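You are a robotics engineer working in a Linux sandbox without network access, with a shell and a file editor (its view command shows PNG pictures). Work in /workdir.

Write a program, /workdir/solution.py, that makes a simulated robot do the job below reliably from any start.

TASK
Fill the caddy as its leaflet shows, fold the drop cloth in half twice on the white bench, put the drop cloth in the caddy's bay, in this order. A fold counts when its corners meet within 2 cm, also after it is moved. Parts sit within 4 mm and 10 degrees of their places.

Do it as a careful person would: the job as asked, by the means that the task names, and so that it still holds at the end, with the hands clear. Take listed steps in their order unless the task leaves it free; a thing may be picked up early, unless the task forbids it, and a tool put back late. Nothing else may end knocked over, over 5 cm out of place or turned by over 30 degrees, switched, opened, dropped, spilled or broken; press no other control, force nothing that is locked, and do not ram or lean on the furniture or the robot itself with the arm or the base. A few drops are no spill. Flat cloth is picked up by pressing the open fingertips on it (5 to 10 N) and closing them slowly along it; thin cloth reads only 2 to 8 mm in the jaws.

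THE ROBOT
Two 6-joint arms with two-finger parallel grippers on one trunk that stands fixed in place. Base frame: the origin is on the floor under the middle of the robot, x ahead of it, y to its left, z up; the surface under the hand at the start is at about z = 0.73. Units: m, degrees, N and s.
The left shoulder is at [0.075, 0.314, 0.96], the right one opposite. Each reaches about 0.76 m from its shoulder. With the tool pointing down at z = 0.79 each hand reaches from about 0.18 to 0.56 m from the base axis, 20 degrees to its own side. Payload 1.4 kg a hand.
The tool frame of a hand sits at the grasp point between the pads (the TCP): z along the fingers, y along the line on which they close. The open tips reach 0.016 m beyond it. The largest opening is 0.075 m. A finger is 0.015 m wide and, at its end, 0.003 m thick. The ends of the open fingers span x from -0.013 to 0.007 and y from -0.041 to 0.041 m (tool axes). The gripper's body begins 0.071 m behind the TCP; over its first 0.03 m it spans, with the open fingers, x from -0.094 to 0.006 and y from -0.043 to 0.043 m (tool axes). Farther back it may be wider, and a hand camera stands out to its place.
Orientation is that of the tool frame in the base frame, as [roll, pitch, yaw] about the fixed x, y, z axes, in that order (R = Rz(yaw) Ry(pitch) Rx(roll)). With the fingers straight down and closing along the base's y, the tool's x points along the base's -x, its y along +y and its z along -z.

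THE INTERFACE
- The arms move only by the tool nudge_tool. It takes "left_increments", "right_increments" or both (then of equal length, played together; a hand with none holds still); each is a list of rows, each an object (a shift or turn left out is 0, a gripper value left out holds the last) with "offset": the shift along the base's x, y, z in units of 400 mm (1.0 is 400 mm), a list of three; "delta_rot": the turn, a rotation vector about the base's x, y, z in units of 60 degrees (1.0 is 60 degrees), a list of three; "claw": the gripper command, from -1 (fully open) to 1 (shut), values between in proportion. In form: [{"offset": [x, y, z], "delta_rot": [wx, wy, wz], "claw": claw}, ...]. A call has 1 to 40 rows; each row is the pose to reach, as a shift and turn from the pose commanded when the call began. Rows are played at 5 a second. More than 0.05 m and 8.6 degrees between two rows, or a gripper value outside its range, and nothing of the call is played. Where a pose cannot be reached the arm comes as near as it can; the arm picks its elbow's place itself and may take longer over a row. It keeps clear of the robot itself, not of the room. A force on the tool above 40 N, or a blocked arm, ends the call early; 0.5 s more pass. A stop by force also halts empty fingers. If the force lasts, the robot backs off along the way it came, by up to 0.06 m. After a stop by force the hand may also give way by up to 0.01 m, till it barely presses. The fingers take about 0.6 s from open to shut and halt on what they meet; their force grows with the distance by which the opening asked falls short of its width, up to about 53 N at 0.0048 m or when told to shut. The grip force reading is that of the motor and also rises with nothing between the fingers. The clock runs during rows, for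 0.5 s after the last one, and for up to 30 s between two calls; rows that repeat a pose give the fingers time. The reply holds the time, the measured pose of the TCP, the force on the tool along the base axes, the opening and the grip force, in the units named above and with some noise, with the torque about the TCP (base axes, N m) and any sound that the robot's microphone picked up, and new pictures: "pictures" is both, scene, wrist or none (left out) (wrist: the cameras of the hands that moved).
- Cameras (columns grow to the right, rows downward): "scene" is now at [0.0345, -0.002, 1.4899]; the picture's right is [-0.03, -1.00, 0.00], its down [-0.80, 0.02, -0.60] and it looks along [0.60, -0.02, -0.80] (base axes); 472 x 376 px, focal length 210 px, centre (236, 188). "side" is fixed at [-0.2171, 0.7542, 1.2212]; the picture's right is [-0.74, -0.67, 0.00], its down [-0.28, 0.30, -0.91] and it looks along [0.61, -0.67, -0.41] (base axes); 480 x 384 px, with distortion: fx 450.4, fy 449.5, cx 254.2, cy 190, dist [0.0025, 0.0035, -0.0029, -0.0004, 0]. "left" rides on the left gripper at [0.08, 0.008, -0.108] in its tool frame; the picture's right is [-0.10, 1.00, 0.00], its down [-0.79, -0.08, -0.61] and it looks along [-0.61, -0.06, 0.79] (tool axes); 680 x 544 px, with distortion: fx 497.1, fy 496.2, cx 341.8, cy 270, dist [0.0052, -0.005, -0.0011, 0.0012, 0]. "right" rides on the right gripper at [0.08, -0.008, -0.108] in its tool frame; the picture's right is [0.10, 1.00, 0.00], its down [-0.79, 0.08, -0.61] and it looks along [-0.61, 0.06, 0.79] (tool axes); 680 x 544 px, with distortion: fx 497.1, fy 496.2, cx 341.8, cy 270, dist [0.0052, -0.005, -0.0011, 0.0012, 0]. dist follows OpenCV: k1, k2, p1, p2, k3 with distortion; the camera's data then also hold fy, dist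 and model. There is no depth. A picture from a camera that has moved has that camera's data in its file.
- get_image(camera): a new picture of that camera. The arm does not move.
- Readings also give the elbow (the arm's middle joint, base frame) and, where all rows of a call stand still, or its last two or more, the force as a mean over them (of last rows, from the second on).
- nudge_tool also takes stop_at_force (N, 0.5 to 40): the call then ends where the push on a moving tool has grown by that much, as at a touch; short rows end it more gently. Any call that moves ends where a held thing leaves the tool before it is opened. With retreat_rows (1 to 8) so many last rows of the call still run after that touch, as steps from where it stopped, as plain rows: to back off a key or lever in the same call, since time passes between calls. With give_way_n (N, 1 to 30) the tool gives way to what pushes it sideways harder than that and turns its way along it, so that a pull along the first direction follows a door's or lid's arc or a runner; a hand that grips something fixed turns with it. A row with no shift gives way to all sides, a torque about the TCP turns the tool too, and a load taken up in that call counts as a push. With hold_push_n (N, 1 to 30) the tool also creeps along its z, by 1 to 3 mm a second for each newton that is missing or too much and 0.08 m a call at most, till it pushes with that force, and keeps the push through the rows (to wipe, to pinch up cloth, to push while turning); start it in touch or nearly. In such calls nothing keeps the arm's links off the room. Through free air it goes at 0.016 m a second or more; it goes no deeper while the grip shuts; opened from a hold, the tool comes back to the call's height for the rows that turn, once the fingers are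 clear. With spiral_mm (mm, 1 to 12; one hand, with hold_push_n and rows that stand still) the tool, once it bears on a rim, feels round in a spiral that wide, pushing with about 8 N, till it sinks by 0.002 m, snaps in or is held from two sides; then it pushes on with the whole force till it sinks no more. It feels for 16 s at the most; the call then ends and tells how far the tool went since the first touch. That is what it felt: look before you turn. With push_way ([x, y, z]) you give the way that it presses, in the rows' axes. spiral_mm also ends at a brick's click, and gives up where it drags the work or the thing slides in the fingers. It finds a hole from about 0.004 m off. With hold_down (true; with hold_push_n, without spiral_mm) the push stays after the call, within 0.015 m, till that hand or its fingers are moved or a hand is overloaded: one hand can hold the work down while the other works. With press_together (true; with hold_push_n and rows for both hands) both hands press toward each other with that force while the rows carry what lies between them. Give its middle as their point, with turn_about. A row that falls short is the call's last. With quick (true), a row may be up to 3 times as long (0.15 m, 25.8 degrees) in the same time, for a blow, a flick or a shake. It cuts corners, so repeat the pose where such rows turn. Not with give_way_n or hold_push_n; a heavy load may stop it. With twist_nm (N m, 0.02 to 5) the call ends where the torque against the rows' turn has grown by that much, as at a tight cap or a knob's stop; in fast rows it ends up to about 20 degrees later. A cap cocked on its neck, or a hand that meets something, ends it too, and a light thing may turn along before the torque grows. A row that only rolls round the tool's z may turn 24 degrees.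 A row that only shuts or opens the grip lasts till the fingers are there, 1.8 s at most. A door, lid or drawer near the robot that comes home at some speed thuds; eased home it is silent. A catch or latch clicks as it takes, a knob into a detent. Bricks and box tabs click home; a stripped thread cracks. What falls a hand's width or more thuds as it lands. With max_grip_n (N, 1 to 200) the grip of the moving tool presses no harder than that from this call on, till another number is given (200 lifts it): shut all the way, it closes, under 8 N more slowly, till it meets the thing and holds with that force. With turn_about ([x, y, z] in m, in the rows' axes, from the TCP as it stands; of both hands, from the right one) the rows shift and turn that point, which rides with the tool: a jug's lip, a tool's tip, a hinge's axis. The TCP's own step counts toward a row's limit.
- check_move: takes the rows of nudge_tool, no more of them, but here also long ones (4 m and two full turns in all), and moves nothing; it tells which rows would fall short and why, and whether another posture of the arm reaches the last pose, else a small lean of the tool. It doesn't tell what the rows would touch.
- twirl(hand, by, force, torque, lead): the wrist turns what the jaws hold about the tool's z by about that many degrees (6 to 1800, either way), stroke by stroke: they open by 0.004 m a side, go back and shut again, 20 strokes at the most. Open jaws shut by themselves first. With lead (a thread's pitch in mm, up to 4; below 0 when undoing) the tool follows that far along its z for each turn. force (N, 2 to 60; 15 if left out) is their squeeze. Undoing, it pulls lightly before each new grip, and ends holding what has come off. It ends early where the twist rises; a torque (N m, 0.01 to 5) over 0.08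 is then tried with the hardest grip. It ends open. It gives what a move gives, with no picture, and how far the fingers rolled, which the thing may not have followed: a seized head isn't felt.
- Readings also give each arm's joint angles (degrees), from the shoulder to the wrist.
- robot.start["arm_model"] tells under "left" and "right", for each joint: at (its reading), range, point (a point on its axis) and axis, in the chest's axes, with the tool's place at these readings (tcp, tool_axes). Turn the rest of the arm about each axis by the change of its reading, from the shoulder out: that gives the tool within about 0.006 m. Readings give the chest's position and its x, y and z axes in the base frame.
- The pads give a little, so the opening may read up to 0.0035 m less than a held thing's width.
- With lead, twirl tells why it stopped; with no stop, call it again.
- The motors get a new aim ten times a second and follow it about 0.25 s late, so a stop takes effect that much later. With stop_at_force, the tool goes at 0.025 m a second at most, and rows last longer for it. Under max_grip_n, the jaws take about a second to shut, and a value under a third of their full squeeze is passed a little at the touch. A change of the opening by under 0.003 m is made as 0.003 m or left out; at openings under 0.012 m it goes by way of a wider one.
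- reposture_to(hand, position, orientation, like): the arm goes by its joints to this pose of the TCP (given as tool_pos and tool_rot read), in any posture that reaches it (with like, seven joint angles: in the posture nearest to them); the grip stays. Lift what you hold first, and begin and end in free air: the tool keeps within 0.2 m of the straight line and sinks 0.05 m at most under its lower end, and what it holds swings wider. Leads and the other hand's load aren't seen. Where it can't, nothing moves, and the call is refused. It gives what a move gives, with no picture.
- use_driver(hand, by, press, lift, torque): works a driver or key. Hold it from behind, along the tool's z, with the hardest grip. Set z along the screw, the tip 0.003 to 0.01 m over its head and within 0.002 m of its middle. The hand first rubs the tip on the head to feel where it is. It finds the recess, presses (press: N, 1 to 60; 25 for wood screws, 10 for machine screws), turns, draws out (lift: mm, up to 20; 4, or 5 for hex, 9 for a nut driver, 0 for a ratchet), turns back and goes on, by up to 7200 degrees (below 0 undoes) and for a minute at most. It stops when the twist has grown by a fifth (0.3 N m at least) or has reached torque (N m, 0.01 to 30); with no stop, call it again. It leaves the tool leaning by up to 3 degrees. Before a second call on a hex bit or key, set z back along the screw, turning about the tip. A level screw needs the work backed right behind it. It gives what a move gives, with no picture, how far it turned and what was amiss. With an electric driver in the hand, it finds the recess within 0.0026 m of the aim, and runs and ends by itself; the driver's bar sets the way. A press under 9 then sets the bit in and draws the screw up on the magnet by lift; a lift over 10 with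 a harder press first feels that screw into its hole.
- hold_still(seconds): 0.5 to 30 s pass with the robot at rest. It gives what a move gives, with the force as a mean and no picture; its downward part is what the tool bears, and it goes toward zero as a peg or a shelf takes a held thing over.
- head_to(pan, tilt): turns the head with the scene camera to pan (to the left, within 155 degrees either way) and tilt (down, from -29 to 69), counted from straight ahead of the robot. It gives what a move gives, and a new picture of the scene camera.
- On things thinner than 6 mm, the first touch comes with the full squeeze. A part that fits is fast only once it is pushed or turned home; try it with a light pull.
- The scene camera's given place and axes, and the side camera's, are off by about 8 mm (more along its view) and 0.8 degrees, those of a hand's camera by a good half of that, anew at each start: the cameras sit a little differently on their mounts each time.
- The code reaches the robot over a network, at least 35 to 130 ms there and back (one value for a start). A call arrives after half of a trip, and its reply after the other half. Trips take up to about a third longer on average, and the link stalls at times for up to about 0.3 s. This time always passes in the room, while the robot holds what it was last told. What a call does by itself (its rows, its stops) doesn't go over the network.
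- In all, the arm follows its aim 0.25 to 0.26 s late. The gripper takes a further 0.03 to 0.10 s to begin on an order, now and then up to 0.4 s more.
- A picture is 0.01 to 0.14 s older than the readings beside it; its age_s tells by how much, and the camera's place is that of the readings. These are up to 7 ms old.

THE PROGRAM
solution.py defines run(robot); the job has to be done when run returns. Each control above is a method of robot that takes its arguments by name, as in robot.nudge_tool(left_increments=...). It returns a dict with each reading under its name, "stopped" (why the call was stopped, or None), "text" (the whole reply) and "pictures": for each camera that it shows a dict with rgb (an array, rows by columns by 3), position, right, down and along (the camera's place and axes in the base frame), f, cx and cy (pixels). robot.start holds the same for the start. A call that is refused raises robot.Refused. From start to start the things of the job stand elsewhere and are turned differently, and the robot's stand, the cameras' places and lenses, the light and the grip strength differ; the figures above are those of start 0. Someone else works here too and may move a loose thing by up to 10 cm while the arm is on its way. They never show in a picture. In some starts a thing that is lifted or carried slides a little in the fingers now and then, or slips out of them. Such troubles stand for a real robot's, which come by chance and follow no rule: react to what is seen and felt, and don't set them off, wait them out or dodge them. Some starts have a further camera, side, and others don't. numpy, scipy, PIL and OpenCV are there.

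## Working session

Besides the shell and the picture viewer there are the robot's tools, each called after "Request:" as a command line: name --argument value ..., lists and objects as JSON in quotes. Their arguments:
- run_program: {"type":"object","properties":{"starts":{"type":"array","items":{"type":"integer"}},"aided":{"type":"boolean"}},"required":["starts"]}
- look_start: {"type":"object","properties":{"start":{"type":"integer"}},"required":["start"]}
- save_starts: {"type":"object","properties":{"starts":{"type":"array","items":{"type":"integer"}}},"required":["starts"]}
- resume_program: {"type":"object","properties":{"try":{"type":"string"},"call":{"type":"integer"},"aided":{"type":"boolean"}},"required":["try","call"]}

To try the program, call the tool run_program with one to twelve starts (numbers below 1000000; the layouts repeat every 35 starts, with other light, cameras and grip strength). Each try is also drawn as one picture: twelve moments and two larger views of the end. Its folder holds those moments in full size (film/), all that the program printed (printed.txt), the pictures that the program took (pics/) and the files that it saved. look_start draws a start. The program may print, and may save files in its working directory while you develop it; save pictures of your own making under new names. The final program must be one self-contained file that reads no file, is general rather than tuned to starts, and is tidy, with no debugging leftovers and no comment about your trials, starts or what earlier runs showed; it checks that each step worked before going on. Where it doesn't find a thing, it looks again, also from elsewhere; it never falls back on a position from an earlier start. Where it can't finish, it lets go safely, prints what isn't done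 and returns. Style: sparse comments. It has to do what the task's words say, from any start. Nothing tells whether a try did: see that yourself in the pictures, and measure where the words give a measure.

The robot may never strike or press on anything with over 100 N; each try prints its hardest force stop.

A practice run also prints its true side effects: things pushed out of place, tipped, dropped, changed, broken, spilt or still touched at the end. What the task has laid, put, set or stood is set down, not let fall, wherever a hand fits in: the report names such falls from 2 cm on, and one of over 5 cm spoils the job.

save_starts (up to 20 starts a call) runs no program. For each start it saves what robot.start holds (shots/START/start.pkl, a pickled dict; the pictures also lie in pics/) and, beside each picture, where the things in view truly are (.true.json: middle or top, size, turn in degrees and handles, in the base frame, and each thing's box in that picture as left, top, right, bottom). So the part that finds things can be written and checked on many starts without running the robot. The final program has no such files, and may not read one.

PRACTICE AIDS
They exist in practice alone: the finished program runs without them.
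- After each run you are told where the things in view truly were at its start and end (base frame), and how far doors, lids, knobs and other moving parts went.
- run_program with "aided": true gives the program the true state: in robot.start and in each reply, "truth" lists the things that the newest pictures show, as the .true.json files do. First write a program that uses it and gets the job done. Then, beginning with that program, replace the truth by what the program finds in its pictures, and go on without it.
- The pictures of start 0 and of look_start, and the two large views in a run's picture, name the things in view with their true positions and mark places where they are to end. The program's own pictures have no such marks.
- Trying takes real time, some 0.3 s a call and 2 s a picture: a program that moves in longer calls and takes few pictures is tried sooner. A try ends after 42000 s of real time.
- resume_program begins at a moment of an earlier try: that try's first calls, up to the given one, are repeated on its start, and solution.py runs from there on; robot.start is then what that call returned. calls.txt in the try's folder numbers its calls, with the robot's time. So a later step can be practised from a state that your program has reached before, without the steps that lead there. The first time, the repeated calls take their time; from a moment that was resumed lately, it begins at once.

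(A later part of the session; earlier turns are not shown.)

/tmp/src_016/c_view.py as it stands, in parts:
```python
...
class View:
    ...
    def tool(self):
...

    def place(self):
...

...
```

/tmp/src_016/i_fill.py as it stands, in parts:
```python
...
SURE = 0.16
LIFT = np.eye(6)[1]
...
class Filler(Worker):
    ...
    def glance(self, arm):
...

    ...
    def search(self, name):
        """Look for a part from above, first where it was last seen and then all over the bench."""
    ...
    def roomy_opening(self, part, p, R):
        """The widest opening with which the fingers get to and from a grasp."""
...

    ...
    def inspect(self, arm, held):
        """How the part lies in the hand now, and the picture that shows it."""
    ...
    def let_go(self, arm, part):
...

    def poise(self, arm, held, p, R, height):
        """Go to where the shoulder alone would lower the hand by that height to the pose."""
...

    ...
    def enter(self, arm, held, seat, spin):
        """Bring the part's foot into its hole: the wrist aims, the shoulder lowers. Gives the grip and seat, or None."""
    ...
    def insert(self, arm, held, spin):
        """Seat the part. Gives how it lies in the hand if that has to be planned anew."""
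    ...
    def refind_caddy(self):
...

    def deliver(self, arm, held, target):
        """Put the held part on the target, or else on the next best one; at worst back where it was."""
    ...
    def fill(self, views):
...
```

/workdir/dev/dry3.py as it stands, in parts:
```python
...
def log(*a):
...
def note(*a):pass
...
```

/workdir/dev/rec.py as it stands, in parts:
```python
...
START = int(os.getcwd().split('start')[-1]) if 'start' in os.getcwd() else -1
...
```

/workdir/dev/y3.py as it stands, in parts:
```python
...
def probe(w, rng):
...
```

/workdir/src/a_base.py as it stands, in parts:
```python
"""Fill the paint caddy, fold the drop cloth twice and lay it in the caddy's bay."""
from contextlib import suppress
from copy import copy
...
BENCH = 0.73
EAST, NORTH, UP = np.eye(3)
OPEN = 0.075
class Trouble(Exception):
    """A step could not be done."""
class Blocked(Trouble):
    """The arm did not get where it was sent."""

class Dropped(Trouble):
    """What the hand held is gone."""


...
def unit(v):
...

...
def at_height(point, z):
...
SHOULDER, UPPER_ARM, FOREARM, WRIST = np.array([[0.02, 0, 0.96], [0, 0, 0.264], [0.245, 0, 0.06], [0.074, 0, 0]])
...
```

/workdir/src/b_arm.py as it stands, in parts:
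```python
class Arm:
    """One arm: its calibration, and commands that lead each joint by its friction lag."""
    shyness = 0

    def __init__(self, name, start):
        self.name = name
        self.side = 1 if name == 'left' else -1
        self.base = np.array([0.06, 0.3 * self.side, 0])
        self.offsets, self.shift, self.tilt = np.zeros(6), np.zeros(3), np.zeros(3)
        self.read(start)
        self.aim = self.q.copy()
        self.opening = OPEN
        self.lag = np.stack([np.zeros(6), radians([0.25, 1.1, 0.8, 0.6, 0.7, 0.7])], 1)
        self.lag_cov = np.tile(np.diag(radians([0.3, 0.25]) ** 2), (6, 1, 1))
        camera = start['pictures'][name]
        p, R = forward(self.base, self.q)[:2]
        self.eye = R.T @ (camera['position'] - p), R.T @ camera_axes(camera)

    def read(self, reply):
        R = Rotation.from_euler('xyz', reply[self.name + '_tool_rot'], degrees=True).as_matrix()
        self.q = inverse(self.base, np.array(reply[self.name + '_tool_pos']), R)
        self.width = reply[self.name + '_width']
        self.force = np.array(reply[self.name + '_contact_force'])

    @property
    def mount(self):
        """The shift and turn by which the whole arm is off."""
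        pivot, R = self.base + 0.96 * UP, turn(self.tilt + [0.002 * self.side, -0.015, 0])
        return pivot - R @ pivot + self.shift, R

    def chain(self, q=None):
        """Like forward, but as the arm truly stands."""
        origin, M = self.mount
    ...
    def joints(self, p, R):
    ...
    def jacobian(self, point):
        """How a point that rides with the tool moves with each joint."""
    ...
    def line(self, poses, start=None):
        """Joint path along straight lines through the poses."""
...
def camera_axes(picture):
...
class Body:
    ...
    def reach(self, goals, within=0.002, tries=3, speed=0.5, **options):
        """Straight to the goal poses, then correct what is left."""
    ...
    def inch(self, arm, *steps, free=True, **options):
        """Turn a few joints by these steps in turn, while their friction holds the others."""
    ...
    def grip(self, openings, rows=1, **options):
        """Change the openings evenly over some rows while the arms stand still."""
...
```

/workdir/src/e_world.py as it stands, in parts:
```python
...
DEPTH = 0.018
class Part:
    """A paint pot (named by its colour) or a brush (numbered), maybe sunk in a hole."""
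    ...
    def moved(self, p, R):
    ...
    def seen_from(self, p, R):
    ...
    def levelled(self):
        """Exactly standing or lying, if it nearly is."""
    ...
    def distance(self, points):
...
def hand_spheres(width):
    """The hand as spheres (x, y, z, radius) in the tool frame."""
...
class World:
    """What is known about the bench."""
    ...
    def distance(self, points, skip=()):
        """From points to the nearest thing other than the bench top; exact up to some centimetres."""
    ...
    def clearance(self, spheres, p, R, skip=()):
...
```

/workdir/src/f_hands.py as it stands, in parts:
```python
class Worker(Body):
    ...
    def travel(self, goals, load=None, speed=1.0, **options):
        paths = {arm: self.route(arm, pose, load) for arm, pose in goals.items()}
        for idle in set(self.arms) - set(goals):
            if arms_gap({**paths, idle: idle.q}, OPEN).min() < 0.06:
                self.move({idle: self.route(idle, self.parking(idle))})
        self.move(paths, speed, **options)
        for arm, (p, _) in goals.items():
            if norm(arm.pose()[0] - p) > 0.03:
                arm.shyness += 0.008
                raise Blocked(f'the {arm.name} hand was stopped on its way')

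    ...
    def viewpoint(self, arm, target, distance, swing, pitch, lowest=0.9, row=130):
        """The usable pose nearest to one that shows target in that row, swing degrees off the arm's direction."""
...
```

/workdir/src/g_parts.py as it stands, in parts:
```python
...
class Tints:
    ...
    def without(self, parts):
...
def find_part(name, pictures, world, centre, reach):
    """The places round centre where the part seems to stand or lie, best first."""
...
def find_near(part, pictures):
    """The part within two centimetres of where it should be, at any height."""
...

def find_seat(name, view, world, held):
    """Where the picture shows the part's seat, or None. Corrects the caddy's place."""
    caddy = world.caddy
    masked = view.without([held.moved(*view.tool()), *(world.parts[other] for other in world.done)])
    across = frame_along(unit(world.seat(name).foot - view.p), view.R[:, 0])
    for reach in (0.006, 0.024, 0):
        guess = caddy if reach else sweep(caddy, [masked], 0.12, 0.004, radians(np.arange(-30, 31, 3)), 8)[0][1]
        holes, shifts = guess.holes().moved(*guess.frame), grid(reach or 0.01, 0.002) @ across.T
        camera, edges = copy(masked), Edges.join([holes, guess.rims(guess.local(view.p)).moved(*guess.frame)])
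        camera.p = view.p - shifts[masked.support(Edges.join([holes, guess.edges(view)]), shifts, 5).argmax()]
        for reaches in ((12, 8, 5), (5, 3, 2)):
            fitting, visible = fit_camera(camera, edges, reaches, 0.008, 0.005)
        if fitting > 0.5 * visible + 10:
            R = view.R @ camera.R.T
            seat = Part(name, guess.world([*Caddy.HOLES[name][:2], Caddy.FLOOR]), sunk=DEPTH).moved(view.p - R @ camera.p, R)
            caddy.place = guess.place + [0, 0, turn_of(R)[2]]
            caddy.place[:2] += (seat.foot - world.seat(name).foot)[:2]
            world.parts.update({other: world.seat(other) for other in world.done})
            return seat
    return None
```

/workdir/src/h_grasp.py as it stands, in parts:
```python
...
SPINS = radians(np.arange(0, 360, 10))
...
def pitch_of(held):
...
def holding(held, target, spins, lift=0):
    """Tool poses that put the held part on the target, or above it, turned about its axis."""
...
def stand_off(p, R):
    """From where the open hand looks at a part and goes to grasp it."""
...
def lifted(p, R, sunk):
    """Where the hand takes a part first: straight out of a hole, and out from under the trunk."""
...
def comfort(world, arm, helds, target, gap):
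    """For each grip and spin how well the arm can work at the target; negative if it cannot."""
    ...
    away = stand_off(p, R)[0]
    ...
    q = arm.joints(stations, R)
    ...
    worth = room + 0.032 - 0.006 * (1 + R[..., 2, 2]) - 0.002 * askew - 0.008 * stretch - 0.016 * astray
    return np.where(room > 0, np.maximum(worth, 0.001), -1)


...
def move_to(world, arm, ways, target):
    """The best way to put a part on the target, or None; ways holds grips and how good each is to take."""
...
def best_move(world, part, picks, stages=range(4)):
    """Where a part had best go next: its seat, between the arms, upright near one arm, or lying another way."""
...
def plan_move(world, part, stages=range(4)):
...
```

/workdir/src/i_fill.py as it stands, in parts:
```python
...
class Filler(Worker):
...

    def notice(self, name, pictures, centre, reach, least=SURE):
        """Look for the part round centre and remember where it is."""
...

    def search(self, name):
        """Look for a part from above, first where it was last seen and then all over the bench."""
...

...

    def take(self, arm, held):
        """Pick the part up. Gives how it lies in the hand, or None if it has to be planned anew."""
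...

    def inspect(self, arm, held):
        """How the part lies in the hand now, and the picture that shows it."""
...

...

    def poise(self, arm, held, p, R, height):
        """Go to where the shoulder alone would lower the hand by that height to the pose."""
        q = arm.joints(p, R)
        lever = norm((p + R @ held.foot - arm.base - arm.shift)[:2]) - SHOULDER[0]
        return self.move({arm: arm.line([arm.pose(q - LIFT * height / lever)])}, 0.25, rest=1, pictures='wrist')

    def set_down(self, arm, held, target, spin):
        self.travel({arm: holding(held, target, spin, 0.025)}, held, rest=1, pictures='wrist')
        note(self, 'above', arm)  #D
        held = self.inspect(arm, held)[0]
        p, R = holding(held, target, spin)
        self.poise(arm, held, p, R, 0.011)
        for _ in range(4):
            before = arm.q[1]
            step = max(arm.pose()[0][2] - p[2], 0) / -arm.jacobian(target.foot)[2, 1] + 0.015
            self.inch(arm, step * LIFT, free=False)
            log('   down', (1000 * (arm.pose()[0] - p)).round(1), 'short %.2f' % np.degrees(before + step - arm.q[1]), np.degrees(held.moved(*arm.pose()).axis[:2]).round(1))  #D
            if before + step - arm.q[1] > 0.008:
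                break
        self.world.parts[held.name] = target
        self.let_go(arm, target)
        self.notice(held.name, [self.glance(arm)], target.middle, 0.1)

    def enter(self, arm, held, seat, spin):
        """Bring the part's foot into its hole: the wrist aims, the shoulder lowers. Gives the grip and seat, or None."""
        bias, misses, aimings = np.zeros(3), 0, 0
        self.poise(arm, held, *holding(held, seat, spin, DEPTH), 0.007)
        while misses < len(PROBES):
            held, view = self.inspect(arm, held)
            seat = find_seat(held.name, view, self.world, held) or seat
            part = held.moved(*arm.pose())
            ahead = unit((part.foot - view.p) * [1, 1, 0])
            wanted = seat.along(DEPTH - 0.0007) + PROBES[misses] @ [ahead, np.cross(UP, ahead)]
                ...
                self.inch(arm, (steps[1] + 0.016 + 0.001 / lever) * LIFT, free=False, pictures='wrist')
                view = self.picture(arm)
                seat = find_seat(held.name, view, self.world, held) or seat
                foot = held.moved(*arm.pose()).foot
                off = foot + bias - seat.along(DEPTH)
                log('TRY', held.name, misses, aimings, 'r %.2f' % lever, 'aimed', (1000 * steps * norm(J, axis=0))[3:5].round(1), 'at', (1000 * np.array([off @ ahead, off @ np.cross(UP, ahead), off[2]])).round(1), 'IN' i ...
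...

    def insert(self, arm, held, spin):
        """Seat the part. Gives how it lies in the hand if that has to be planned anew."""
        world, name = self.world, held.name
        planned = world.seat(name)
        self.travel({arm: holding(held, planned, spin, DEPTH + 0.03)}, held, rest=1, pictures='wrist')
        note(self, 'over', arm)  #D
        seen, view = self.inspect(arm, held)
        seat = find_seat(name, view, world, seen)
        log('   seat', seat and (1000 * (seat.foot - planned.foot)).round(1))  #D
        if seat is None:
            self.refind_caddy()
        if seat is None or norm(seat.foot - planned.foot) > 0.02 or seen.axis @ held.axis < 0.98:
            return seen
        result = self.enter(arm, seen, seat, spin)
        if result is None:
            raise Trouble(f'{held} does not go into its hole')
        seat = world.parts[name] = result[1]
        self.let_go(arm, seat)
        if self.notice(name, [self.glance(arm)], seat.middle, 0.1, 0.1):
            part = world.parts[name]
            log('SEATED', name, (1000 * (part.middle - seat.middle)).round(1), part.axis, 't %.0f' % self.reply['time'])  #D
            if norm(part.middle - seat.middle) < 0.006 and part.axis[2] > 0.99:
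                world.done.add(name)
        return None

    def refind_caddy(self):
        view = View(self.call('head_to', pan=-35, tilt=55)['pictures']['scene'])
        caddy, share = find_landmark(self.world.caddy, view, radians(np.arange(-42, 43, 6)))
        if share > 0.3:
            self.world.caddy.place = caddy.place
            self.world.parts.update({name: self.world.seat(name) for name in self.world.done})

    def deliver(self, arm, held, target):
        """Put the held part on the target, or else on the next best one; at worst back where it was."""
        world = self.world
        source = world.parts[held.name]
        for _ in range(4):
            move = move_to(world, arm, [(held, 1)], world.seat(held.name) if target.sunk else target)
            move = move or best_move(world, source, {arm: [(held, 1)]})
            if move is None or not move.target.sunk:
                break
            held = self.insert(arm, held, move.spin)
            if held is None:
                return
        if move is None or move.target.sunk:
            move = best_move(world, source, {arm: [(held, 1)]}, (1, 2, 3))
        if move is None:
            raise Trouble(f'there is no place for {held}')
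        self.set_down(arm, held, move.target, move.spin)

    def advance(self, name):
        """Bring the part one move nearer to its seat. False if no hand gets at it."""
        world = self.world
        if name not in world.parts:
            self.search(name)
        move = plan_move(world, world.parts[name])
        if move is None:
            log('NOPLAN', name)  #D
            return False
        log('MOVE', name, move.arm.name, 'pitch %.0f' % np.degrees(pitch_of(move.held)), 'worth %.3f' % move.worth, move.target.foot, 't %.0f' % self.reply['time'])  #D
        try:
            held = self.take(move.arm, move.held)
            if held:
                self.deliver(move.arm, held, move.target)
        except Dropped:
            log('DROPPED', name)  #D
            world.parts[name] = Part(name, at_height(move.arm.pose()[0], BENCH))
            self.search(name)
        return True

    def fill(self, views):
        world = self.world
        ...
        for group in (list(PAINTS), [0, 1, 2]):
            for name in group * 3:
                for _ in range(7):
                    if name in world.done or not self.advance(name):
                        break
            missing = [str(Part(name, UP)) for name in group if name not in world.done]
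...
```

```bash
cd /workdir && cat dev/rec.py dev/lib.py dev/y3.py dev/y1.py
```

```text
# ---- development harness (not part of the final program)
import os, pickle, time, traceback
np.set_printoptions(precision=4, suppress=True, linewidth=170)
START = int(os.getcwd().split('start')[-1]) if 'start' in os.getcwd() else -1
_LOG = None; LIMIT = 1e9
def log(*a):
    global _LOG
    if _LOG is None: _LOG = open('log.txt', 'w') if START >= 0 else __import__('sys').stdout
    print(*a, file=_LOG, flush=True)
class Recorder:
    def __init__(s, robot):
        s._r = robot; s.start = robot.start; s.Refused = robot.Refused; s.n = 0
        s.f = open('calls.pkl', 'wb'); s._dump('start', {}, robot.start); s.truth = {}; s._truth(robot.start)
    def _truth(s, r):
        t = r.get('truth') or []
        if isinstance(t, dict): t = t.get('things', [])
        if t: s.fresh = t
        for x in t: s.truth[x['name']] = x
    def _dump(s, name, k, r):
        r = dict(r)
        if r.get('pictures'): r['pictures'] = {c: {**p, 'rgb': cv2.imencode('.png', np.asarray(p['rgb']), [cv2.IMWRITE_PNG_COMPRESSION, 1])[1]} for c, p in r['pictures'].items()}
        pickle.dump((name, k, r), s.f); s.f.flush()
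    def __getattr__(s, name):
        def call(**k):
            r = getattr(s._r, name)(**k); s.n += 1; s._dump(name, k, r); s._truth(r)
            if r.get('time', 0) > LIMIT: raise TimeoutError
            return r
        return call
def state_of(w):
    return dict(arms=[{k: v for k, v in a.__dict__.items()} for a in w.arms], marks=[m.place for m in (w.world.caddy, w.world.board, w.world.sheet)],
                parts={k: (p.foot, p.axis) for k, p in w.world.parts.items()}, done=w.world.done)
def dump_state(w, name='state'):
    pickle.dump(state_of(w), open(f'{name}.pkl', 'wb')); log('state', name, 'after call', w.robot.n)
def load_state(cls, robot, path):
    d = pickle.load(open(path, 'rb')); w = cls.__new__(cls); w.robot = robot; w.reply = robot.start; w.sightings = []
    w.left, w.right = w.arms = Arm.__new__(Arm), Arm.__new__(Arm)
    for a, s in zip(w.arms, d['arms']): a.__dict__.update(s)
    w.world = World(*(k(p) for k, p in zip((Caddy, Board, Sheet), d['marks'])))
    w.world.parts = {k: Part(k, *v) for k, v in d['parts'].items()}; w.world.done = d['done']
    return w
def corners_now(w, cams=('scene', 'side')):
    for c in cams:
        try: w.robot.get_image(camera=c)
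        except Exception: pass
    t = w.robot.truth.get('drop cloth', {}); return np.array(t.get('own_corners', np.zeros((4, 3)))), t.get('top_z'), t.get('lies_open')
def note(w, tag, *arms):
    for a in arms or w.arms:
        p, R = a.pose(); log(w.robot.n, tag, a.name, 'p', p, 'pitch %.1f' % np.degrees(np.arccos(-R[2, 2])), 'F', a.force, 'w %.4f g %.1f' % (a.width, w.reply[a.name + '_grip_force']), 'stop', w.reply['stopped'])
STIFF = np.array([80, 80, 80, 10, 10, 10.])
def push_aim(a, F):
    p, R, o, ax = forward(a.base, a.q + a.offsets); tau = np.cross(ax, p + R[:, 2] * .014 - o) @ F
    return a.q + a.lag[:, 0] + tau / STIFF + a.lag[:, 1] * np.clip(tau / STIFF / a.lag[:, 1], -1, 1)
def fresh_state(cls, robot):
    w = load_state(cls, robot, f'/workdir/states/s{START}.pkl')
    for a in w.arms:
        a.read(robot.start); a.forget_aim(); a.opening = OPEN; a.lag[:, 1] = radians([0.25, 1.1, 0.8, 0.6, 0.7, 0.7])
    if type(robot).__name__ == 'Fake': robot.arms = {a.name: a for a in w.arms}
    return w
import sys,glob,pickle,json,os,time
sys.path[:0]=['/workdir']
from tile import tile
for _f in sorted(glob.glob('/workdir/src/*.py')): exec(compile(open(_f).read(),_f,'exec'))
np.set_printoptions(precision=4,suppress=True,linewidth=170)
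def bgr(a): return np.ascontiguousarray(np.clip(a,0,255).astype(np.uint8)[...,::-1])
def shot(s): return pickle.load(open(f'/workdir/shots/{s}/start.pkl','rb'))
def truth(s): return json.load(open(f'/workdir/shots/{s%35}/pics/000_scene.true.json'))['things']
def dots(v,uv,col=(255,0,255),r=1,k=1):
    for u in np.reshape(uv,(-1,2)):
        if np.abs(u).max()<5000: cv2.circle(v,(int(((u[0]+.5)*k-.5)*16),int(((u[1]+.5)*k-.5)*16)),int(16*r),col,-1,cv2.LINE_AA,4)
def rect(view,o,ex,ey,nx,ny):
    i,j=np.meshgrid(np.arange(nx),np.arange(ny))
    v,s=view.sample(view.project(np.asarray(o)+i[...,None]*np.asarray(ex)+j[...,None]*np.asarray(ey)));return v,s
def calls(run,pics=True):
    d=glob.glob(f'/workdir/runs/{run}')[0];out=[]
    with open(d+'/calls.pkl','rb') as f:
        while True:
            try:out.append(pickle.load(f))
            except (EOFError,pickle.UnpicklingError):break
    return out
def decode(r):
    r=dict(r)
    if r.get('pictures'):r['pictures']={c:{**p,'rgb':cv2.imdecode(p['rgb'],1)} for c,p in r['pictures'].items()}
    return r
class EndOfLog(BaseException):pass
class Replay:
    class Refused(Exception):pass
    def __init__(s,run):s.c=calls(run);s.start=decode(s.c[0][2]);s.n=0;s.truth={};s._truth(s.start)
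    def _truth(s,r):
        t=r.get('truth') or []
        if isinstance(t,dict):t=t.get('things',[])
        if t:s.fresh=t
        for x in t:s.truth[x['name']]=x
    def __getattr__(s,name):
        if name.startswith('_'):raise AttributeError(name)
        def call(**k):
            s.n+=1
            if s.n>=len(s.c) or s.c[s.n][0]!=name:raise EndOfLog(f'{s.n} wanted {name}')
            s._truth(s.c[s.n][2]);return decode(s.c[s.n][2])
        return call
def log(*a):print(*a)
def true_marks(s):
    T={t['name']:t for t in truth(s)};oc=np.array(T['drop cloth']['own_corners']);c=T['paint caddy'];b=T['brown project board']
    return Caddy([*c['centre'][:2],radians(c['yaw'])]),Board([*b['centre'][:2],radians(b['yaw'])]),Sheet([*oc.mean(0)[:2],bearing(oc[3]+oc[2]-oc[0]-oc[1])])
def gauge(world,s):
    "p,R taking true coordinates to the program's"
    A=np.array([m.frame[0] for m in true_marks(s)[:2]]);B=np.array([world.caddy.frame[0],world.board.frame[0]])
    R=about(UP,bearing(B[1]-B[0])-bearing(A[1]-A[0]));return B[1]-R@A[1],R
def surveyed(run):
    w=Worker(Replay(run));w.world=w.overview();views=w.survey();return w,views
def saved(s):
    "world, views, true parts of a stored survey"
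    d=pickle.load(open(f'/workdir/v/sv{s}.pkl','rb'));views=[]
    for e in d['views']:
        v=View.__new__(View);v.__dict__.update(e);v.image=v.image.astype(np.float32);v.blurs={};v.name=v.arm;views.append(v)
    p,R=d['gauge'];T={}
    for t in d['truth']:
        if 'pot' in t['name']:T[t['name'].split()[0]]=(R@np.array(t['centre'])+p,t['tilt'],t['yaw'])
    return World(*(k(p) for k,p in zip((Caddy,Board,Sheet),d['marks']))),views,T
def crop_part(P,f,size=200,what=None):
    v=P.view;uv=v.project(f.middle);r=(f.length*.55+.012)*497/norm(v.p-f.middle);M=np.array([[2*r/size,0,uv[0]-r],[0,2*r/size,uv[1]-r]])
    src=bgr(v.image) if what is None else bgr(np.repeat(what[...,None],3,2)*255)
    im=cv2.warpAffine(src,M,(size,size),flags=cv2.WARP_INVERSE_MAP|cv2.INTER_CUBIC)
    pts,_,fa=(POT if f.is_pot else BRUSH).contour(f.foot[None],f.axis[None],v.p);dots(im,(v.project(pts[0][fa[0]])-uv+r)*size/2/r,r=.8);return im
def arms_of(run):
    d=pickle.load(open(glob.glob(f'/workdir/runs/{run}')[0]+'/state.pkl','rb'));arms={}
    for s in d['arms']:
        a=Arm.__new__(Arm);a.__dict__.update(s);arms[a.name]=a
    w=World(*(k(p) for k,p in zip((Caddy,Board,Sheet),d['marks'])));w.arms=tuple(arms.values());return arms,w
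def view_of(c,n,arms,cam=None):
    r=decode(c[n][2]);cam=cam or next(iter(r['pictures']));a=arms[cam];a.read(r);return View(r['pictures'][cam],a).hide_gripper()
def arms_from(s):
    d=pickle.load(open(f'/workdir/states/s{s}.pkl','rb'));arms={}
    for x in d['arms']:
        a=Arm.__new__(Arm);a.__dict__.update(x);arms[a.name]=a
    w=World(*(k(p) for k,p in zip((Caddy,Board,Sheet),d['marks'])));w.arms=tuple(arms.values());return arms,w
LIMIT = 420
def true_parts(w, robot):
    for t in robot.truth.values():
        c = t['name'].split()[0]
        if 'pot' in t['name']:
            ax = UP if t['tilt'] < 30 else level(radians(t['yaw'] - 90))
            w.world.parts[c] = Part(c, np.array(t['centre']) - .022 * ax, ax)
    for i in range(3): w.world.parts[i] = w.world.brush_at_home(i)
def probe(w, rng):
    "random poses near the trunk: is the robot willing to go there?"
    out = []
    for a in w.arms:
        for k in range(45):
            for _ in range(3000):
                p = np.array([rng.uniform(.16, .34), a.side * rng.uniform(-.25, .5), rng.uniform(.75, .86)])
                R = hand_frame(bearing(p - a.base) + rng.uniform(-1.6, 1.6), rng.uniform(-.9, 1.0))
                if a.slack(p, R) > .1 and abs(trunk_clearance(a, hand_spheres(.044), p, R) - .002) < .014: break
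            q = a.joints(p, R); p1, R1 = forward(a.base, q)[:2]; p0, R0 = forward(a.base, a.aim)[:2]
            rows = [{'offset': ((x - p0) / .4).tolist(), 'delta_rot': (turn_of(R1 @ R0.T) * 3 / pi).tolist(), 'claw': -.17} for x in (p1 + [.05, 0, 0], p1)]
            out.append((a.name, q, w.robot._r.check_move(**{a.name + '_increments': rows})['text']))
    pickle.dump(out, open('probe.pkl', 'wb'))
ORDER = {0: [0, 'red', 'green'], 1: ['black', 'red', 'white'], 2: ['green', 1, 'blue'], 3: ['blue', 2, 'black'], 4: ['black', 'blue', 1], 5: ['green', 'white', 0],
         6: ['yellow', 'black', 1], 7: ['red', 2, 'white'], 9: [2, 'blue', 'red'], 12: ['green', 0, 'white'], 13: [0, 1, 'black'], 16: ['white', 1, 'red']}
def run(robot):
    robot = robot if type(robot).__name__ == 'Fake' else Recorder(robot); t0 = time.time()
    w = fresh_state(Filler, robot); w.world.arms = w.arms
    try:
        true_parts(w, robot)
        if START == 1: w.world.parts['white'] = Part('white', [.173, .31, BENCH])
        w.move({arm: arm.arc(w.parking(arm)) for arm in w.arms})
        if START in (7, 12) and type(robot).__name__ != 'Fake': probe(w, np.random.default_rng(START))
        for name in ORDER[START]:
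            for k in range(6):
                if w.reply['time'] > 200 and not k: break
                if name in w.world.done or not w.advance(name): break
    except Exception: log(traceback.format_exc()); print('ERR')
    log('real %.0f' % (time.time() - t0), 'sim', w.reply['time'], 'done', w.world.done)
def probe(w):
    a = w.left; out = []
    def ok(p, R):
        p0, R0 = forward(a.base, a.aim)[:2]
        rows = [{'offset': ((x - p0) / .4).tolist(), 'delta_rot': (turn_of(R @ R0.T) * 3 / pi).tolist()} for x in (np.array([.3, p[1], max(p[2], .8)]), p)]
        t = w.robot._r.check_move(left_increments=rows)['text']; return not ('row 2' in t or 'row 1, 2' in t), t
    for z in (.75, .775):
        for head, pitch in ((0, -30), (0, -40), (0, -50), (0, -60), (40, -40), (40, -55), (70, -45)):
            lo, hi, why = .1, .26, ''
            for k in range(6):
                m = (lo + hi) / 2; good, t = ok(np.array([m, .31, z]), hand_frame(radians(head), radians(pitch)))
                if good: hi = m
                else: lo, why = m, t
            log('PR', z, head, pitch, round(hi, 3), why[35:110])
def run(robot):
    w = Filler(Recorder(robot)); t0 = time.time()
    try:
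        w.world = w.overview(); w.world.arms = w.arms
        if START == 1: probe(w)
        views = w.survey(); dump_state(w); w.fill(views); w.park(*w.arms)
    except Exception: log(traceback.format_exc()); print('ERR')
    log('real %.0f' % (time.time() - t0), 'sim', w.reply['time'], 'done', w.world.done); print(len(w.world.done))
LIMIT = 260
```

```bash
cd /workdir && python - <<'EOF'
import re
p='src/i_fill.py'; s=open(p).read()
a=s.index('    def notice('); b=s.index('    def search(')
s=s[:a]+'''    def recheck(self, part, pictures):
        """The part near where it should be, with what stands before it masked."""
        others = [other for other in self.world.parts.values() if other.name != part.name]
        return find_near(part, [picture.without(
            other for other in others if norm((other.middle - picture.view.p)[:2]) < norm((part.middle - picture.view.p)[:2]))
            for picture in pictures])

    def notice(self, name, pictures, centre, reach, least=SURE):
        """Look for the part round centre and remember where it is."""
        parts = self.world.parts
        found = [self.recheck(parts[name], pictures)] if name in parts else []
        if not found or found[0].score < 1.5 * SURE:
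            found += [part for part in find_part(name, pictures, self.world, centre, reach) if not found or part.score > 1.3 * found[0].score]
        others = [other for other in parts.values() if other.name != name]
        found = [part for part in found if all(other.distance(part.middle) > 0.01 * (not other.is_pot) for other in others)]
        best = max(found, key=lambda part: part.score, default=None)
        log('   notice', name, best and f'{best.middle} {best.axis.round(2)} {best.score:.2f} {best.rival:.2f}')  #D
        if best is None or best.score < least:
            return False
        parts[name] = best.levelled()
        return True

'''+s[b:]
a=s.index('    def take('); b=s.index('    def inspect(')
s=s[:a]+'''    def confirm(self, arm, part):
        """Look at the part and its neighbours from close by. Gives the part, or None if it is somewhere else."""
        world, pictures = self.world, [self.glance(arm)]
        if not self.notice(part.name, pictures, part.middle, 0.12):
            self.search(part.name)
            return None
        for other in list(world.parts.values()):
            if other.name != part.name and other.name not in world.done and other.distance(part.middle) < 0.07:
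                other = self.recheck(other, pictures)
                if other.score > 2 * SURE:
                    world.parts[other.name] = other.levelled()
        seen = world.parts[part.name]
        return seen if norm(seen.middle - part.middle) < 0.015 and seen.axis @ part.axis > 0.97 else None

    def take(self, arm, held):
        """Pick the part up. Gives how it lies in the hand, or None if it has to be planned anew."""
        world, part = self.world, self.world.parts[held.name]
        spin = SPINS[comfort(world, arm, [held], part, 0.006).argmax()]
        p, R = arm.attempt = holding(held, part, spin)
        self.travel({arm: stand_off(p, R)}, openings={arm: self.roomy_opening(part, p, R)}, rest=1, pictures='wrist')
        note(self, 'hover', arm)  #D
        part = self.confirm(arm, part)
        if part is None:
            return None
        p, R = holding(held, part, spin)
        halfway, opening = (p + stand_off(p, R)[0]) / 2, self.roomy_opening(part, p, R)
        if world.clearance(hand_spheres(opening), np.array([p, halfway]), R, (part.name,)).min() < -0.002:
            return None
        arrived = self.move({arm: arm.line([(halfway, R), (p, R)])}, 0.3, {arm: opening})
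        if arrived and norm(arm.pose()[0] - p) > 0.003:
            arrived = self.reach({arm: (p, R)}, 0.003, 2, 0.2)
        log('   grasp miss', (1000 * (p - arm.pose()[0]) @ R).round(1), arrived)  #D
        if norm(arm.pose()[0] - p) > 0.005 + 0.003 * arrived:
            self.move({arm: arm.line([stand_off(p, R)])}, 0.3)
            raise Blocked(f'the {arm.name} hand did not get to {part}')
        self.grip({arm: 0}, max_grip_n=28 if part.is_pot else 36)
        note(self, 'gripped', arm)  #D
        p, R = arm.pose()
        if abs(arm.width - 2 * part.radius + 0.0015) > 0.004:
            self.let_go(arm, part)
            raise Trouble(f'the fingers missed {part}')
        guess = part.seen_from(p, R)
        guess.foot[1] = guess.axis[1] = guess.sunk = 0
        self.move({arm: arm.line([lifted(p, R, part.sunk)])}, 0.25, rest=1, pictures='wrist')
        note(self, 'lifted', arm)  #D
        return self.inspect(arm, guess)[0]

'''+s[b:]
a=s.index('    def poise('); b=s.index('    def enter(')
s=s[:a]+'''    def poise(self, arm, held, p, R, height):
        """Go to where the shoulder alone would lower the hand by that height to the pose."""
        lever = norm((p + R @ held.foot - arm.base)[:2]) - SHOULDER[0]
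        pose = arm.pose(arm.joints(p, R) - LIFT * height / lever)
        if not self.move({arm: arm.line([pose])}, 0.25, rest=1, pictures='wrist') and norm(arm.pose()[0] - pose[0]) > 0.006:
            raise Blocked(f'the {arm.name} hand was stopped on its way down')

    def set_down(self, arm, held, target, spin):
        """Lower the part by the shoulder until that lags behind, and let go."""
        self.travel({arm: holding(held, target, spin, 0.03)}, held, rest=1, pictures='wrist')
        note(self, 'above', arm)  #D
        held = self.inspect(arm, held)[0]
        p, R = holding(held, target, spin)
        self.poise(arm, held, p, R, 0.015)
        for _ in range(6):
            before = arm.q[1]
            step = np.clip(arm.pose()[0][2] - p[2] - 0.004, 0, 0.008) / -arm.jacobian(target.foot)[2, 1] + 0.016
            self.inch(arm, step * LIFT, free=False)
            log('   down', (1000 * (arm.pose()[0] - p)).round(1), 'short %.2f' % np.degrees(before + step - arm.q[1]), np.degrees(held.moved(*arm.pose()).axis[:2]).round(1))  #D
            height = arm.pose()[0][2] - p[2]
            if before + step - arm.q[1] > 0.008 + 0.008 * (height > 0.008):
                break
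        if height > 0.016:
            self.move({arm: arm.line([(p + 0.04 * UP, R)])}, 0.25)
            raise Blocked(f'something is in the way of {held}')
        part = self.world.parts[held.name] = held.moved(*arm.pose()).levelled()
        self.let_go(arm, part)
        self.notice(held.name, [self.glance(arm)], part.middle, 0.1)

'''+s[b:]
s=s.replace("seat = find_seat(held.name, view, self.world, held) or seat\n            part = held.moved(*arm.pose())","part = held.moved(*arm.pose())\n            seat = find_seat(part, view, self.world) or seat")
s=s.replace("""                view = self.picture(arm)
                seat = find_seat(held.name, view, self.world, held) or seat
                foot = held.moved(*arm.pose()).foot
""","""                view, part = self.picture(arm), held.moved(*arm.pose())
                seat, foot = find_seat(part, view, self.world) or seat, part.foot
""")
a=s.index('    def insert('); b=s.index('    def refind_caddy(')
s=s[:a]+'''    def insert(self, arm, held, spin):
        """Seat the part. Gives how it lies in the hand if that has to be planned anew."""
        world, name = self.world, held.name
        planned = world.seat(name)
        self.travel({arm: holding(held, planned, spin, DEPTH + 0.03)}, held, rest=1, pictures='wrist')
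        note(self, 'over', arm)  #D
        seen, view = self.inspect(arm, held)
        seat = find_seat(seen.moved(*arm.pose()), view, world)
        log('   seat', seat and (1000 * (seat.foot - planned.foot)).round(1))  #D
        if seat is None:
            self.refind_caddy()
            raise Trouble(f'the hole for {held} cannot be seen')
        if norm(seat.foot - planned.foot) > 0.02 or seen.axis @ held.axis < 0.98:
            return seen
        result = self.enter(arm, seen, seat, spin)
        if result is None:
            raise Trouble(f'{held} does not go into its hole')
        world.parts[name] = result[1]
        self.let_go(arm, result[1])
        return None

    def check_seated(self, arm, name):
        """Look at the part in the caddy, from other sides if it is hidden."""
        world = self.world
        for swing in (None, 0, 45, -45):
            if swing is not None:
                pose = self.viewpoint(arm, world.seat(name).middle, 0.2, swing, 10)
                if pose is None:
                    continue
                self.travel({arm: pose}, openings={arm: OPEN}, rest=1, pictures='wrist')
            picture = self.glance(arm)
            seat = find_seat(world.seat(name), picture.view, world) or world.seat(name)
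            part = self.recheck(seat, [picture])
            log('SEATED', name, swing, (1000 * (part.middle - seat.middle)).round(1), part.axis, '%.2f' % part.score, 't %.0f' % self.reply['time'])  #D
            if part.score > 0.1 and norm(np.cross(part.middle - seat.middle, unit(seat.middle - picture.view.p))) < 0.0035 and part.axis[2] > 0.99:
                world.parts[name] = seat
                world.done.add(name)
                return
            if part.score > 2 * SURE:
                world.parts[name] = part
                return
        self.search(name)

'''+s[b:]
a=s.index('    def deliver('); b=s.index('    def fill(')
s=s[:a]+'''    def deliver(self, arm, held, target):
        """Put the held part on the target, or else on the next best place. Gives where it went."""
        world, source = self.world, self.world.parts[held.name]
        for attempt in range(8):
            move = attempt < 4 and move_to(world, arm, [(held, 1)], world.seat(held.name) if target.sunk else target)
            move = move or best_move(world, source, {arm: [(held, 1)]}, range(attempt >= 4, 4))
            if move is None:
                break
            arm.attempt = holding(held, move.target, move.spin)
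            with arm.wary():
                held = self.insert(arm, held, move.spin) if move.target.sunk else self.set_down(arm, held, move.target, move.spin)
            if held is None:
                return move.target
        raise Trouble(f'there is no place for {held}')

    def advance(self, name):
        """Bring the part one move nearer to its seat. False if no hand gets at it."""
        world = self.world
        if name not in world.parts:
            self.search(name)
        move, held = plan_move(world, world.parts[name]), None
        if move is None:
            log('NOPLAN', name)  #D
            return False
        log('MOVE', name, move.arm.name, 'pitch %.0f' % np.degrees(pitch_of(move.held)), 'worth %.3f' % move.worth, move.target.foot, 't %.0f' % self.reply['time'])  #D
        try:
            with move.arm.wary():
                held = self.take(move.arm, move.held)
            if held and self.deliver(move.arm, held, move.target).sunk:
                self.check_seated(move.arm, name)
        except Dropped:
            log('DROPPED', name)  #D
            world.parts[name] = Part(name, at_height(move.arm.pose()[0], BENCH))
            self.search(name)
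        return True

'''+s[b:]
s=s.replace('''            for name in group * 3:
                for _ in range(7):''','''            for name in group * 3:
                for arm in self.arms:
                    arm.take_heart()
                for _ in range(9):''')
open(p,'w').write(s)

p='src/g_parts.py'; s=open(p).read()
s=s.replace('''def find_seat(name, view, world, held):
    """Where the picture shows the part's seat, or None. Corrects the caddy's place."""
    caddy = world.caddy
    masked = view.without([held.moved(*view.tool()), *(world.parts[other] for other in world.done)])''','''def find_seat(part, view, world):
    """Where the picture shows the part's seat, or None. Corrects the caddy's place."""
    caddy, name = world.caddy, part.name
    masked = view.without([part, *(world.parts[other] for other in world.done)])''')
open(p,'w').write(s)

p='src/a_base.py'; s=open(p).read()
s=s.replace("from contextlib import suppress","from contextlib import contextmanager, suppress")
s=s.replace('''class Dropped(Trouble):''','''class Dropped(Exception):''')
open(p,'w').write(s)

p='src/b_arm.py'; s=open(p).read()
s=s.replace('''    shyness = 0

''','''
''',1)
s=s.replace('''        self.eye = R.T @ (camera['position'] - p), R.T @ camera_axes(camera)
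''','''        self.eye = R.T @ (camera['position'] - p), R.T @ camera_axes(camera)
        self.attempt, self.failures, self.shyness = None, [], 0

    @contextmanager
    def wary(self):
        """If the step fails, keep away from the pose that was attempted, and from the trunk if the arm was stopped."""
        try:
            yield
        except Trouble as trouble:
            log('TROUBLE', trouble)  #D
            self.failures.append(self.attempt)
            self.shyness += 0.005 * isinstance(trouble, Blocked)

    def take_heart(self):
        self.failures, self.shyness = [], 0
''')
open(p,'w').write(s)

p='src/f_hands.py'; s=open(p).read()
s=s.replace("                arm.shyness += 0.008\n","")
open(p,'w').write(s)

p='src/h_grasp.py'; s=open(p).read()
s=s.replace('''    return np.where(room > 0, np.maximum(worth, 0.001), -1)''','''    for at, axes in arm.failures:
        worth -= 0.02 * ((norm(p - at, axis=-1) < 0.025) & (norm(R - axes, axis=(-1, -2)) < 0.5))
    return np.where(room > 0, np.maximum(worth, 0.001), -1)''')
open(p,'w').write(s)
EOF
cat dev/dry3.py dev/fake.py dev/t_plan.py; ls dev states v | tr '\n' ' '
```

```text
# dry run of a fill driver with an ideal robot and blind vision: dry3.py driver start...
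exec(open('/workdir/dev/lib.py').read());exec(open('/workdir/dev/fake.py').read());exec(open('/workdir/dev/rec.py').read());exec(open(f'/workdir/dev/{sys.argv[1]}.py').read())
Arm.learn=lambda *a:None
def log(*a):
    if os.environ.get('V') or str(a[0])[:4] in ('MOVE','TRY','Trac','real','NOPL'):print(*a)
def note(*a):pass
Fake.floor=lambda *a:0
def pic(self,arm):
    v=copy(V0);v.arm=arm;v.q=arm.q;v.play=np.zeros(6);v.width=arm.width;v.place();return v
V0=saved(3)[1][0];Worker.picture=pic
def find_seat(n,v,W,h):return W.seat(n)
def find_held(held,p):return copy(held),1
Filler.notice=lambda *a:True
Filler.glance=lambda self,arm:type('T',(),{'view':self.picture(arm)})
adv=Filler.advance;cur=[0]
def advance(self,n):
    cur[0]=n
    for a in self.arms:a.lag[:]=[0,1e-5]
    return adv(self,n)
Filler.advance=advance;g=Fake.nudge_tool
def nudge(self,**k):
    r=g(self,**k)
    for h in ('left','right'):
        if r[h+'_width']<.004:r[h+'_width']=.028 if cur[0] in PAINTS else .013
    return r
Fake.nudge_tool=nudge
for START in map(int,sys.argv[2:]):
    print('--',START);run(Fake(START))
# ideal robot for dry runs of a driver: exec after lib.py
class Fake:
    class Refused(Exception): pass
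    def __init__(s, start):
        s.start = shot(start); s.r = {k: v for k, v in s.start.items()}; s.t = 0; s.n = 0
        s.pose = {h: (np.array(s.r[h + '_tool_pos']), Rotation.from_euler('xyz', s.r[h + '_tool_rot'], degrees=True).as_matrix()) for h in ('left', 'right')}
        s.truth = {t['name']: t for t in truth(start)}; s.fresh = truth(start)
    def floor(s, h, p, R):
        a = getattr(s, 'arms', {}).get(h)
        if a is None: return 0
        p, R = a.pose(inverse(a.base, p, R)); return BENCH + .001 - (p + R @ [0, 0, .0145])[2]
    def nudge_tool(s, **k):
        for h in ('left', 'right'):
            rows = k.get(h + '_increments')
            if rows:
                p, R = s.pose[h]; r = rows[-1]; s.pose[h] = p, R = p + .4 * np.array(r['offset']), turn(np.array(r['delta_rot']) * pi / 3) @ R
                s.r[h + '_tool_pos'] = p + UP * max(0, s.floor(h, p, R)); s.r[h + '_tool_rot'] = Rotation.from_matrix(R).as_euler('xyz', degrees=True); s.r[h + '_width'] = max(.003, (1 - r['claw']) / 2 * OPEN); n = len(rows)
        s.t += n * .2 + .6; s.n += 1
        return {**s.r, 'time': s.t, 'stopped': None, 'text': ''}
    def __getattr__(s, name):
        if name.startswith('_'): raise AttributeError(name)
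        return lambda **k: {**s.r, 'time': s.t, 'stopped': None, 'text': ''}
exec(open('/workdir/dev/lib.py').read())
def layout(s):
    T={}
    for f in glob.glob(f'/workdir/shots/{s}/pics/*.true.json'):
        for t in json.load(open(f))['things']:T[t['name']]=t
    oc=np.array(T['drop cloth']['own_corners']);c=T['paint caddy'];b=T['brown project board']
    W=World(Caddy([*c['centre'][:2],radians(c['yaw'])]),Board([*b['centre'][:2],radians(b['yaw'])]),Sheet([*oc.mean(0)[:2],bearing(oc[3]+oc[2]-oc[0]-oc[1])]))
    for c in PAINTS:
        t=T.get(c+' paint pot',dict(centre=[.173,.31,.752],tilt=0,yaw=0));ax=UP if t['tilt']<30 else level(radians(t['yaw']-90))*FLIP
        W.parts[c]=Part(c,np.array(t['centre'])-.022*ax,ax)
    return W
FLIP=int(os.environ.get('FLIP',1))
if __name__=='__main__':
  for s in map(int,sys.argv[1:]):
    W=layout(s);st=shot(s);arms=[Arm(h,st) for h in ('left','right')];W.arms=arms;o=[];t0=time.time()
    for group in (list(PAINTS),[0,1,2]):
        todo=list(group);stuck=0
        while todo and stuck<len(todo):
            n=todo.pop(0);txt=''
            for k in range(4):
                m=plan_move(W,W.parts[n])
                if m is None:txt+='X';break
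                t=m.target;stage=not t.sunk;txt+='%s%d%s '%(m.arm.name[0],round(np.degrees(pitch_of(m.held))),'.%02d'%(1000*m.worth) if t.sunk else 'L' if not t.upright else 'C' if W.regions(t.foot)[1] else 'b');W.parts[n]=t
                if stage==0:break
            o.append(f'{str(n)[:3]} {txt}'.strip())
            if m is None or stage:todo.append(n);stuck+=1
            else:stuck=0
        if todo:o.append('FAIL')
    print(s,'%.0fs'%(time.time()-t0),'|'.join(o),flush=True)
dev: cal0.pkl cal1.pkl cal7.pkl dry.py dry2.py dry3.py dry_fill.py fake.py grid.py hang.py lagdata.py lib.py mkstates.py rec.py res.sh sheet.py show_sv.py t_cal.py t_find.py t_held.py t_kin.py t_kin2.py t_plan.py t_sv.py x1.py x2.py x3.py x4.py x5.py x6.py x7.py x8.py x9.py y1.py y2.py y3.py  states: s0.pkl s1.pkl s12.pkl s13.pkl s16.pkl s2.pkl s3.pkl s4.pkl s5.pkl s6.pkl s7.pkl s9.pkl  v: a.png kin0.pkl kin1.pkl kin12.pkl kin13.pkl kin16.pkl kin2.pkl kin3.pkl kin4.pkl kin5.pkl kin6.pkl kin7.pkl kin9.pkl ortho-0.02.png ortho-0.026.png ortho0.01.png ortho0.png scene_a.png scene_b.png scene_c.png side0.png sv0.pkl sv1.pkl sv12.pkl sv13.pkl sv2.pkl sv3.pkl sv4.pkl sv5.pkl sv6.pkl sv7.pkl sv9.pkl t.png 
```

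```bash
cd /workdir && python - <<'EOF'
p='dev/rec.py'; s=open(p).read()
s=s.replace("""    for a, s in zip(w.arms, d['arms']): a.__dict__.update(s)
    w.world = World(*(k(p) for k, p in zip((Caddy, Board, Sheet), d['marks'])))""","""    for a, s in zip(w.arms, d['arms']): a.__dict__.update({'tilt': np.array([-.002 * s['side'], .015, 0]), 'attempt': None, 'failures': [], 'shyness': 0, **s})
    w.world = World(*(k(p) for k, p in zip((Caddy, Board, Sheet), d['marks'])), w.arms)""")
open(p,'w').write(s)
p='dev/lib.py'; s=open(p).read()
s=s.replace("a.__dict__.update(s);","a.__dict__.update({'tilt':np.array([-.002*s['side'],.015,0]),'attempt':None,'failures':[],'shyness':0,**s});")
s=s.replace("a.__dict__.update(x);","a.__dict__.update({'tilt':np.array([-.002*x['side'],.015,0]),'attempt':None,'failures':[],'shyness':0,**x});")
open(p,'w').write(s)
p='dev/dry3.py'; s=open(p).read()
s=s.replace("def find_seat(n,v,W,h):return W.seat(n)","def find_seat(h,v,W):return W.seat(h.name)")
s=s.replace("Filler.notice=lambda *a:True","Filler.notice=lambda *a:True\ndef recheck(self,part,pics):\n    part=copy(part);part.score=.3;return part\nFiller.recheck=recheck")
s=s.replace("'NOPL')","'NOPL','TROU')")
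open(p,'w').write(s)
p='dev/y3.py'; s=open(p).read()
s=s.replace("        if START in (7, 12) and type(robot).__name__ != 'Fake': probe(w, np.random.default_rng(START))\n","")
open(p,'w').write(s)
EOF
export OMP_NUM_THREADS=1
(python dev/t_plan.py 0 1 2 3 4 5 6 7 8 9 > /tmp/p1.txt 2>&1 &  python dev/t_plan.py 10 11 12 13 14 15 16 17 18 19 > /tmp/p2.txt 2>&1; wait); cat /tmp/p1.txt /tmp/p2.txt
```

```text
Still running in the background as job /tmp/bash_jobs.1000/de32cbe35e9e (pid 9867).
```

```bash
cd /workdir && export OMP_NUM_THREADS=1; python dev/dry3.py y3 2 5 16 2>&1 | cut -c1-170 | tail -50
```

```text
-- 2
MOVE green left pitch -52 worth 0.015 [0.305  0.0375 0.731 ] t 4
MOVE green right pitch 25 worth 0.031 [ 0.4429 -0.4091  0.736 ] t 31
TRY green 0 1 r 0.37 aimed [-0.4  0. ] at [-4.4  0.  -7.5] IN lag2 -0.00
MOVE 1 left pitch 35 worth 0.027 [ 0.33   -0.1375  0.73  ] t 61
MOVE 1 right pitch 25 worth 0.035 [ 0.4344 -0.4685  0.736 ] t 89
TRY 1 0 1 r 0.38 aimed [-0.3  0. ] at [-4.3  0.7 -7.8] IN lag2 -0.00
MOVE blue left pitch 25 worth 0.026 [0.33  0.    0.731] t 116
MOVE blue right pitch 25 worth 0.026 [ 0.3619 -0.3257  0.736 ] t 142
TRY blue 0 1 r 0.27 aimed [-0.5  0. ] at [-4.6  0.8 -6. ] IN lag2 -0.00
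real 27 sim 169.4 done {'green', 1, 'blue'}
-- 5
MOVE green left pitch -67 worth 0.014 [ 0.3939 -0.0778  0.745 ] t 4
NOPLAN green
MOVE white left pitch 25 worth 0.025 [ 0.33   -0.0625  0.73  ] t 32
NOPLAN white
MOVE 0 left pitch 30 worth 0.029 [ 0.33 -0.05  0.73] t 57
MOVE 0 right pitch 25 worth 0.035 [ 0.4581 -0.2405  0.736 ] t 86
TRY 0 0 1 r 0.38 aimed [-0.3  0. ] at [-4.4  0.4 -7.7] IN lag2 -0.00
real 66 sim 113.00000000000001 done {0}
-- 16
MOVE white left pitch 25 worth 0.024 [0.33  0.    0.731] t 4
MOVE white right pitch 45 worth 0.025 [ 0.6514 -0.4394  0.736 ] t 29
TRY white 0 1 r 0.60 aimed [-0.2  0. ] at [ -3.8   0.3 -11.3] IN lag2 -0.00
MOVE 1 left pitch 40 worth 0.024 [ 0.33   -0.1875  0.73  ] t 58
MOVE 1 right pitch 45 worth 0.033 [ 0.6445 -0.3304  0.736 ] t 86
TRY 1 0 1 r 0.58 aimed [-0.2  0. ] at [ -3.8   0.3 -10.9] IN lag2 -0.00
MOVE red left pitch 30 worth 0.025 [0.33  0.    0.731] t 113
MOVE red right pitch 30 worth 0.026 [ 0.591  -0.4814  0.736 ] t 140
TRY red 0 1 r 0.55 aimed [-0.2 -0.1] at [ -3.8   0.  -10.5] IN lag2 -0.00
real 20 sim 168.0 done {'red', 1, 'white'}
```

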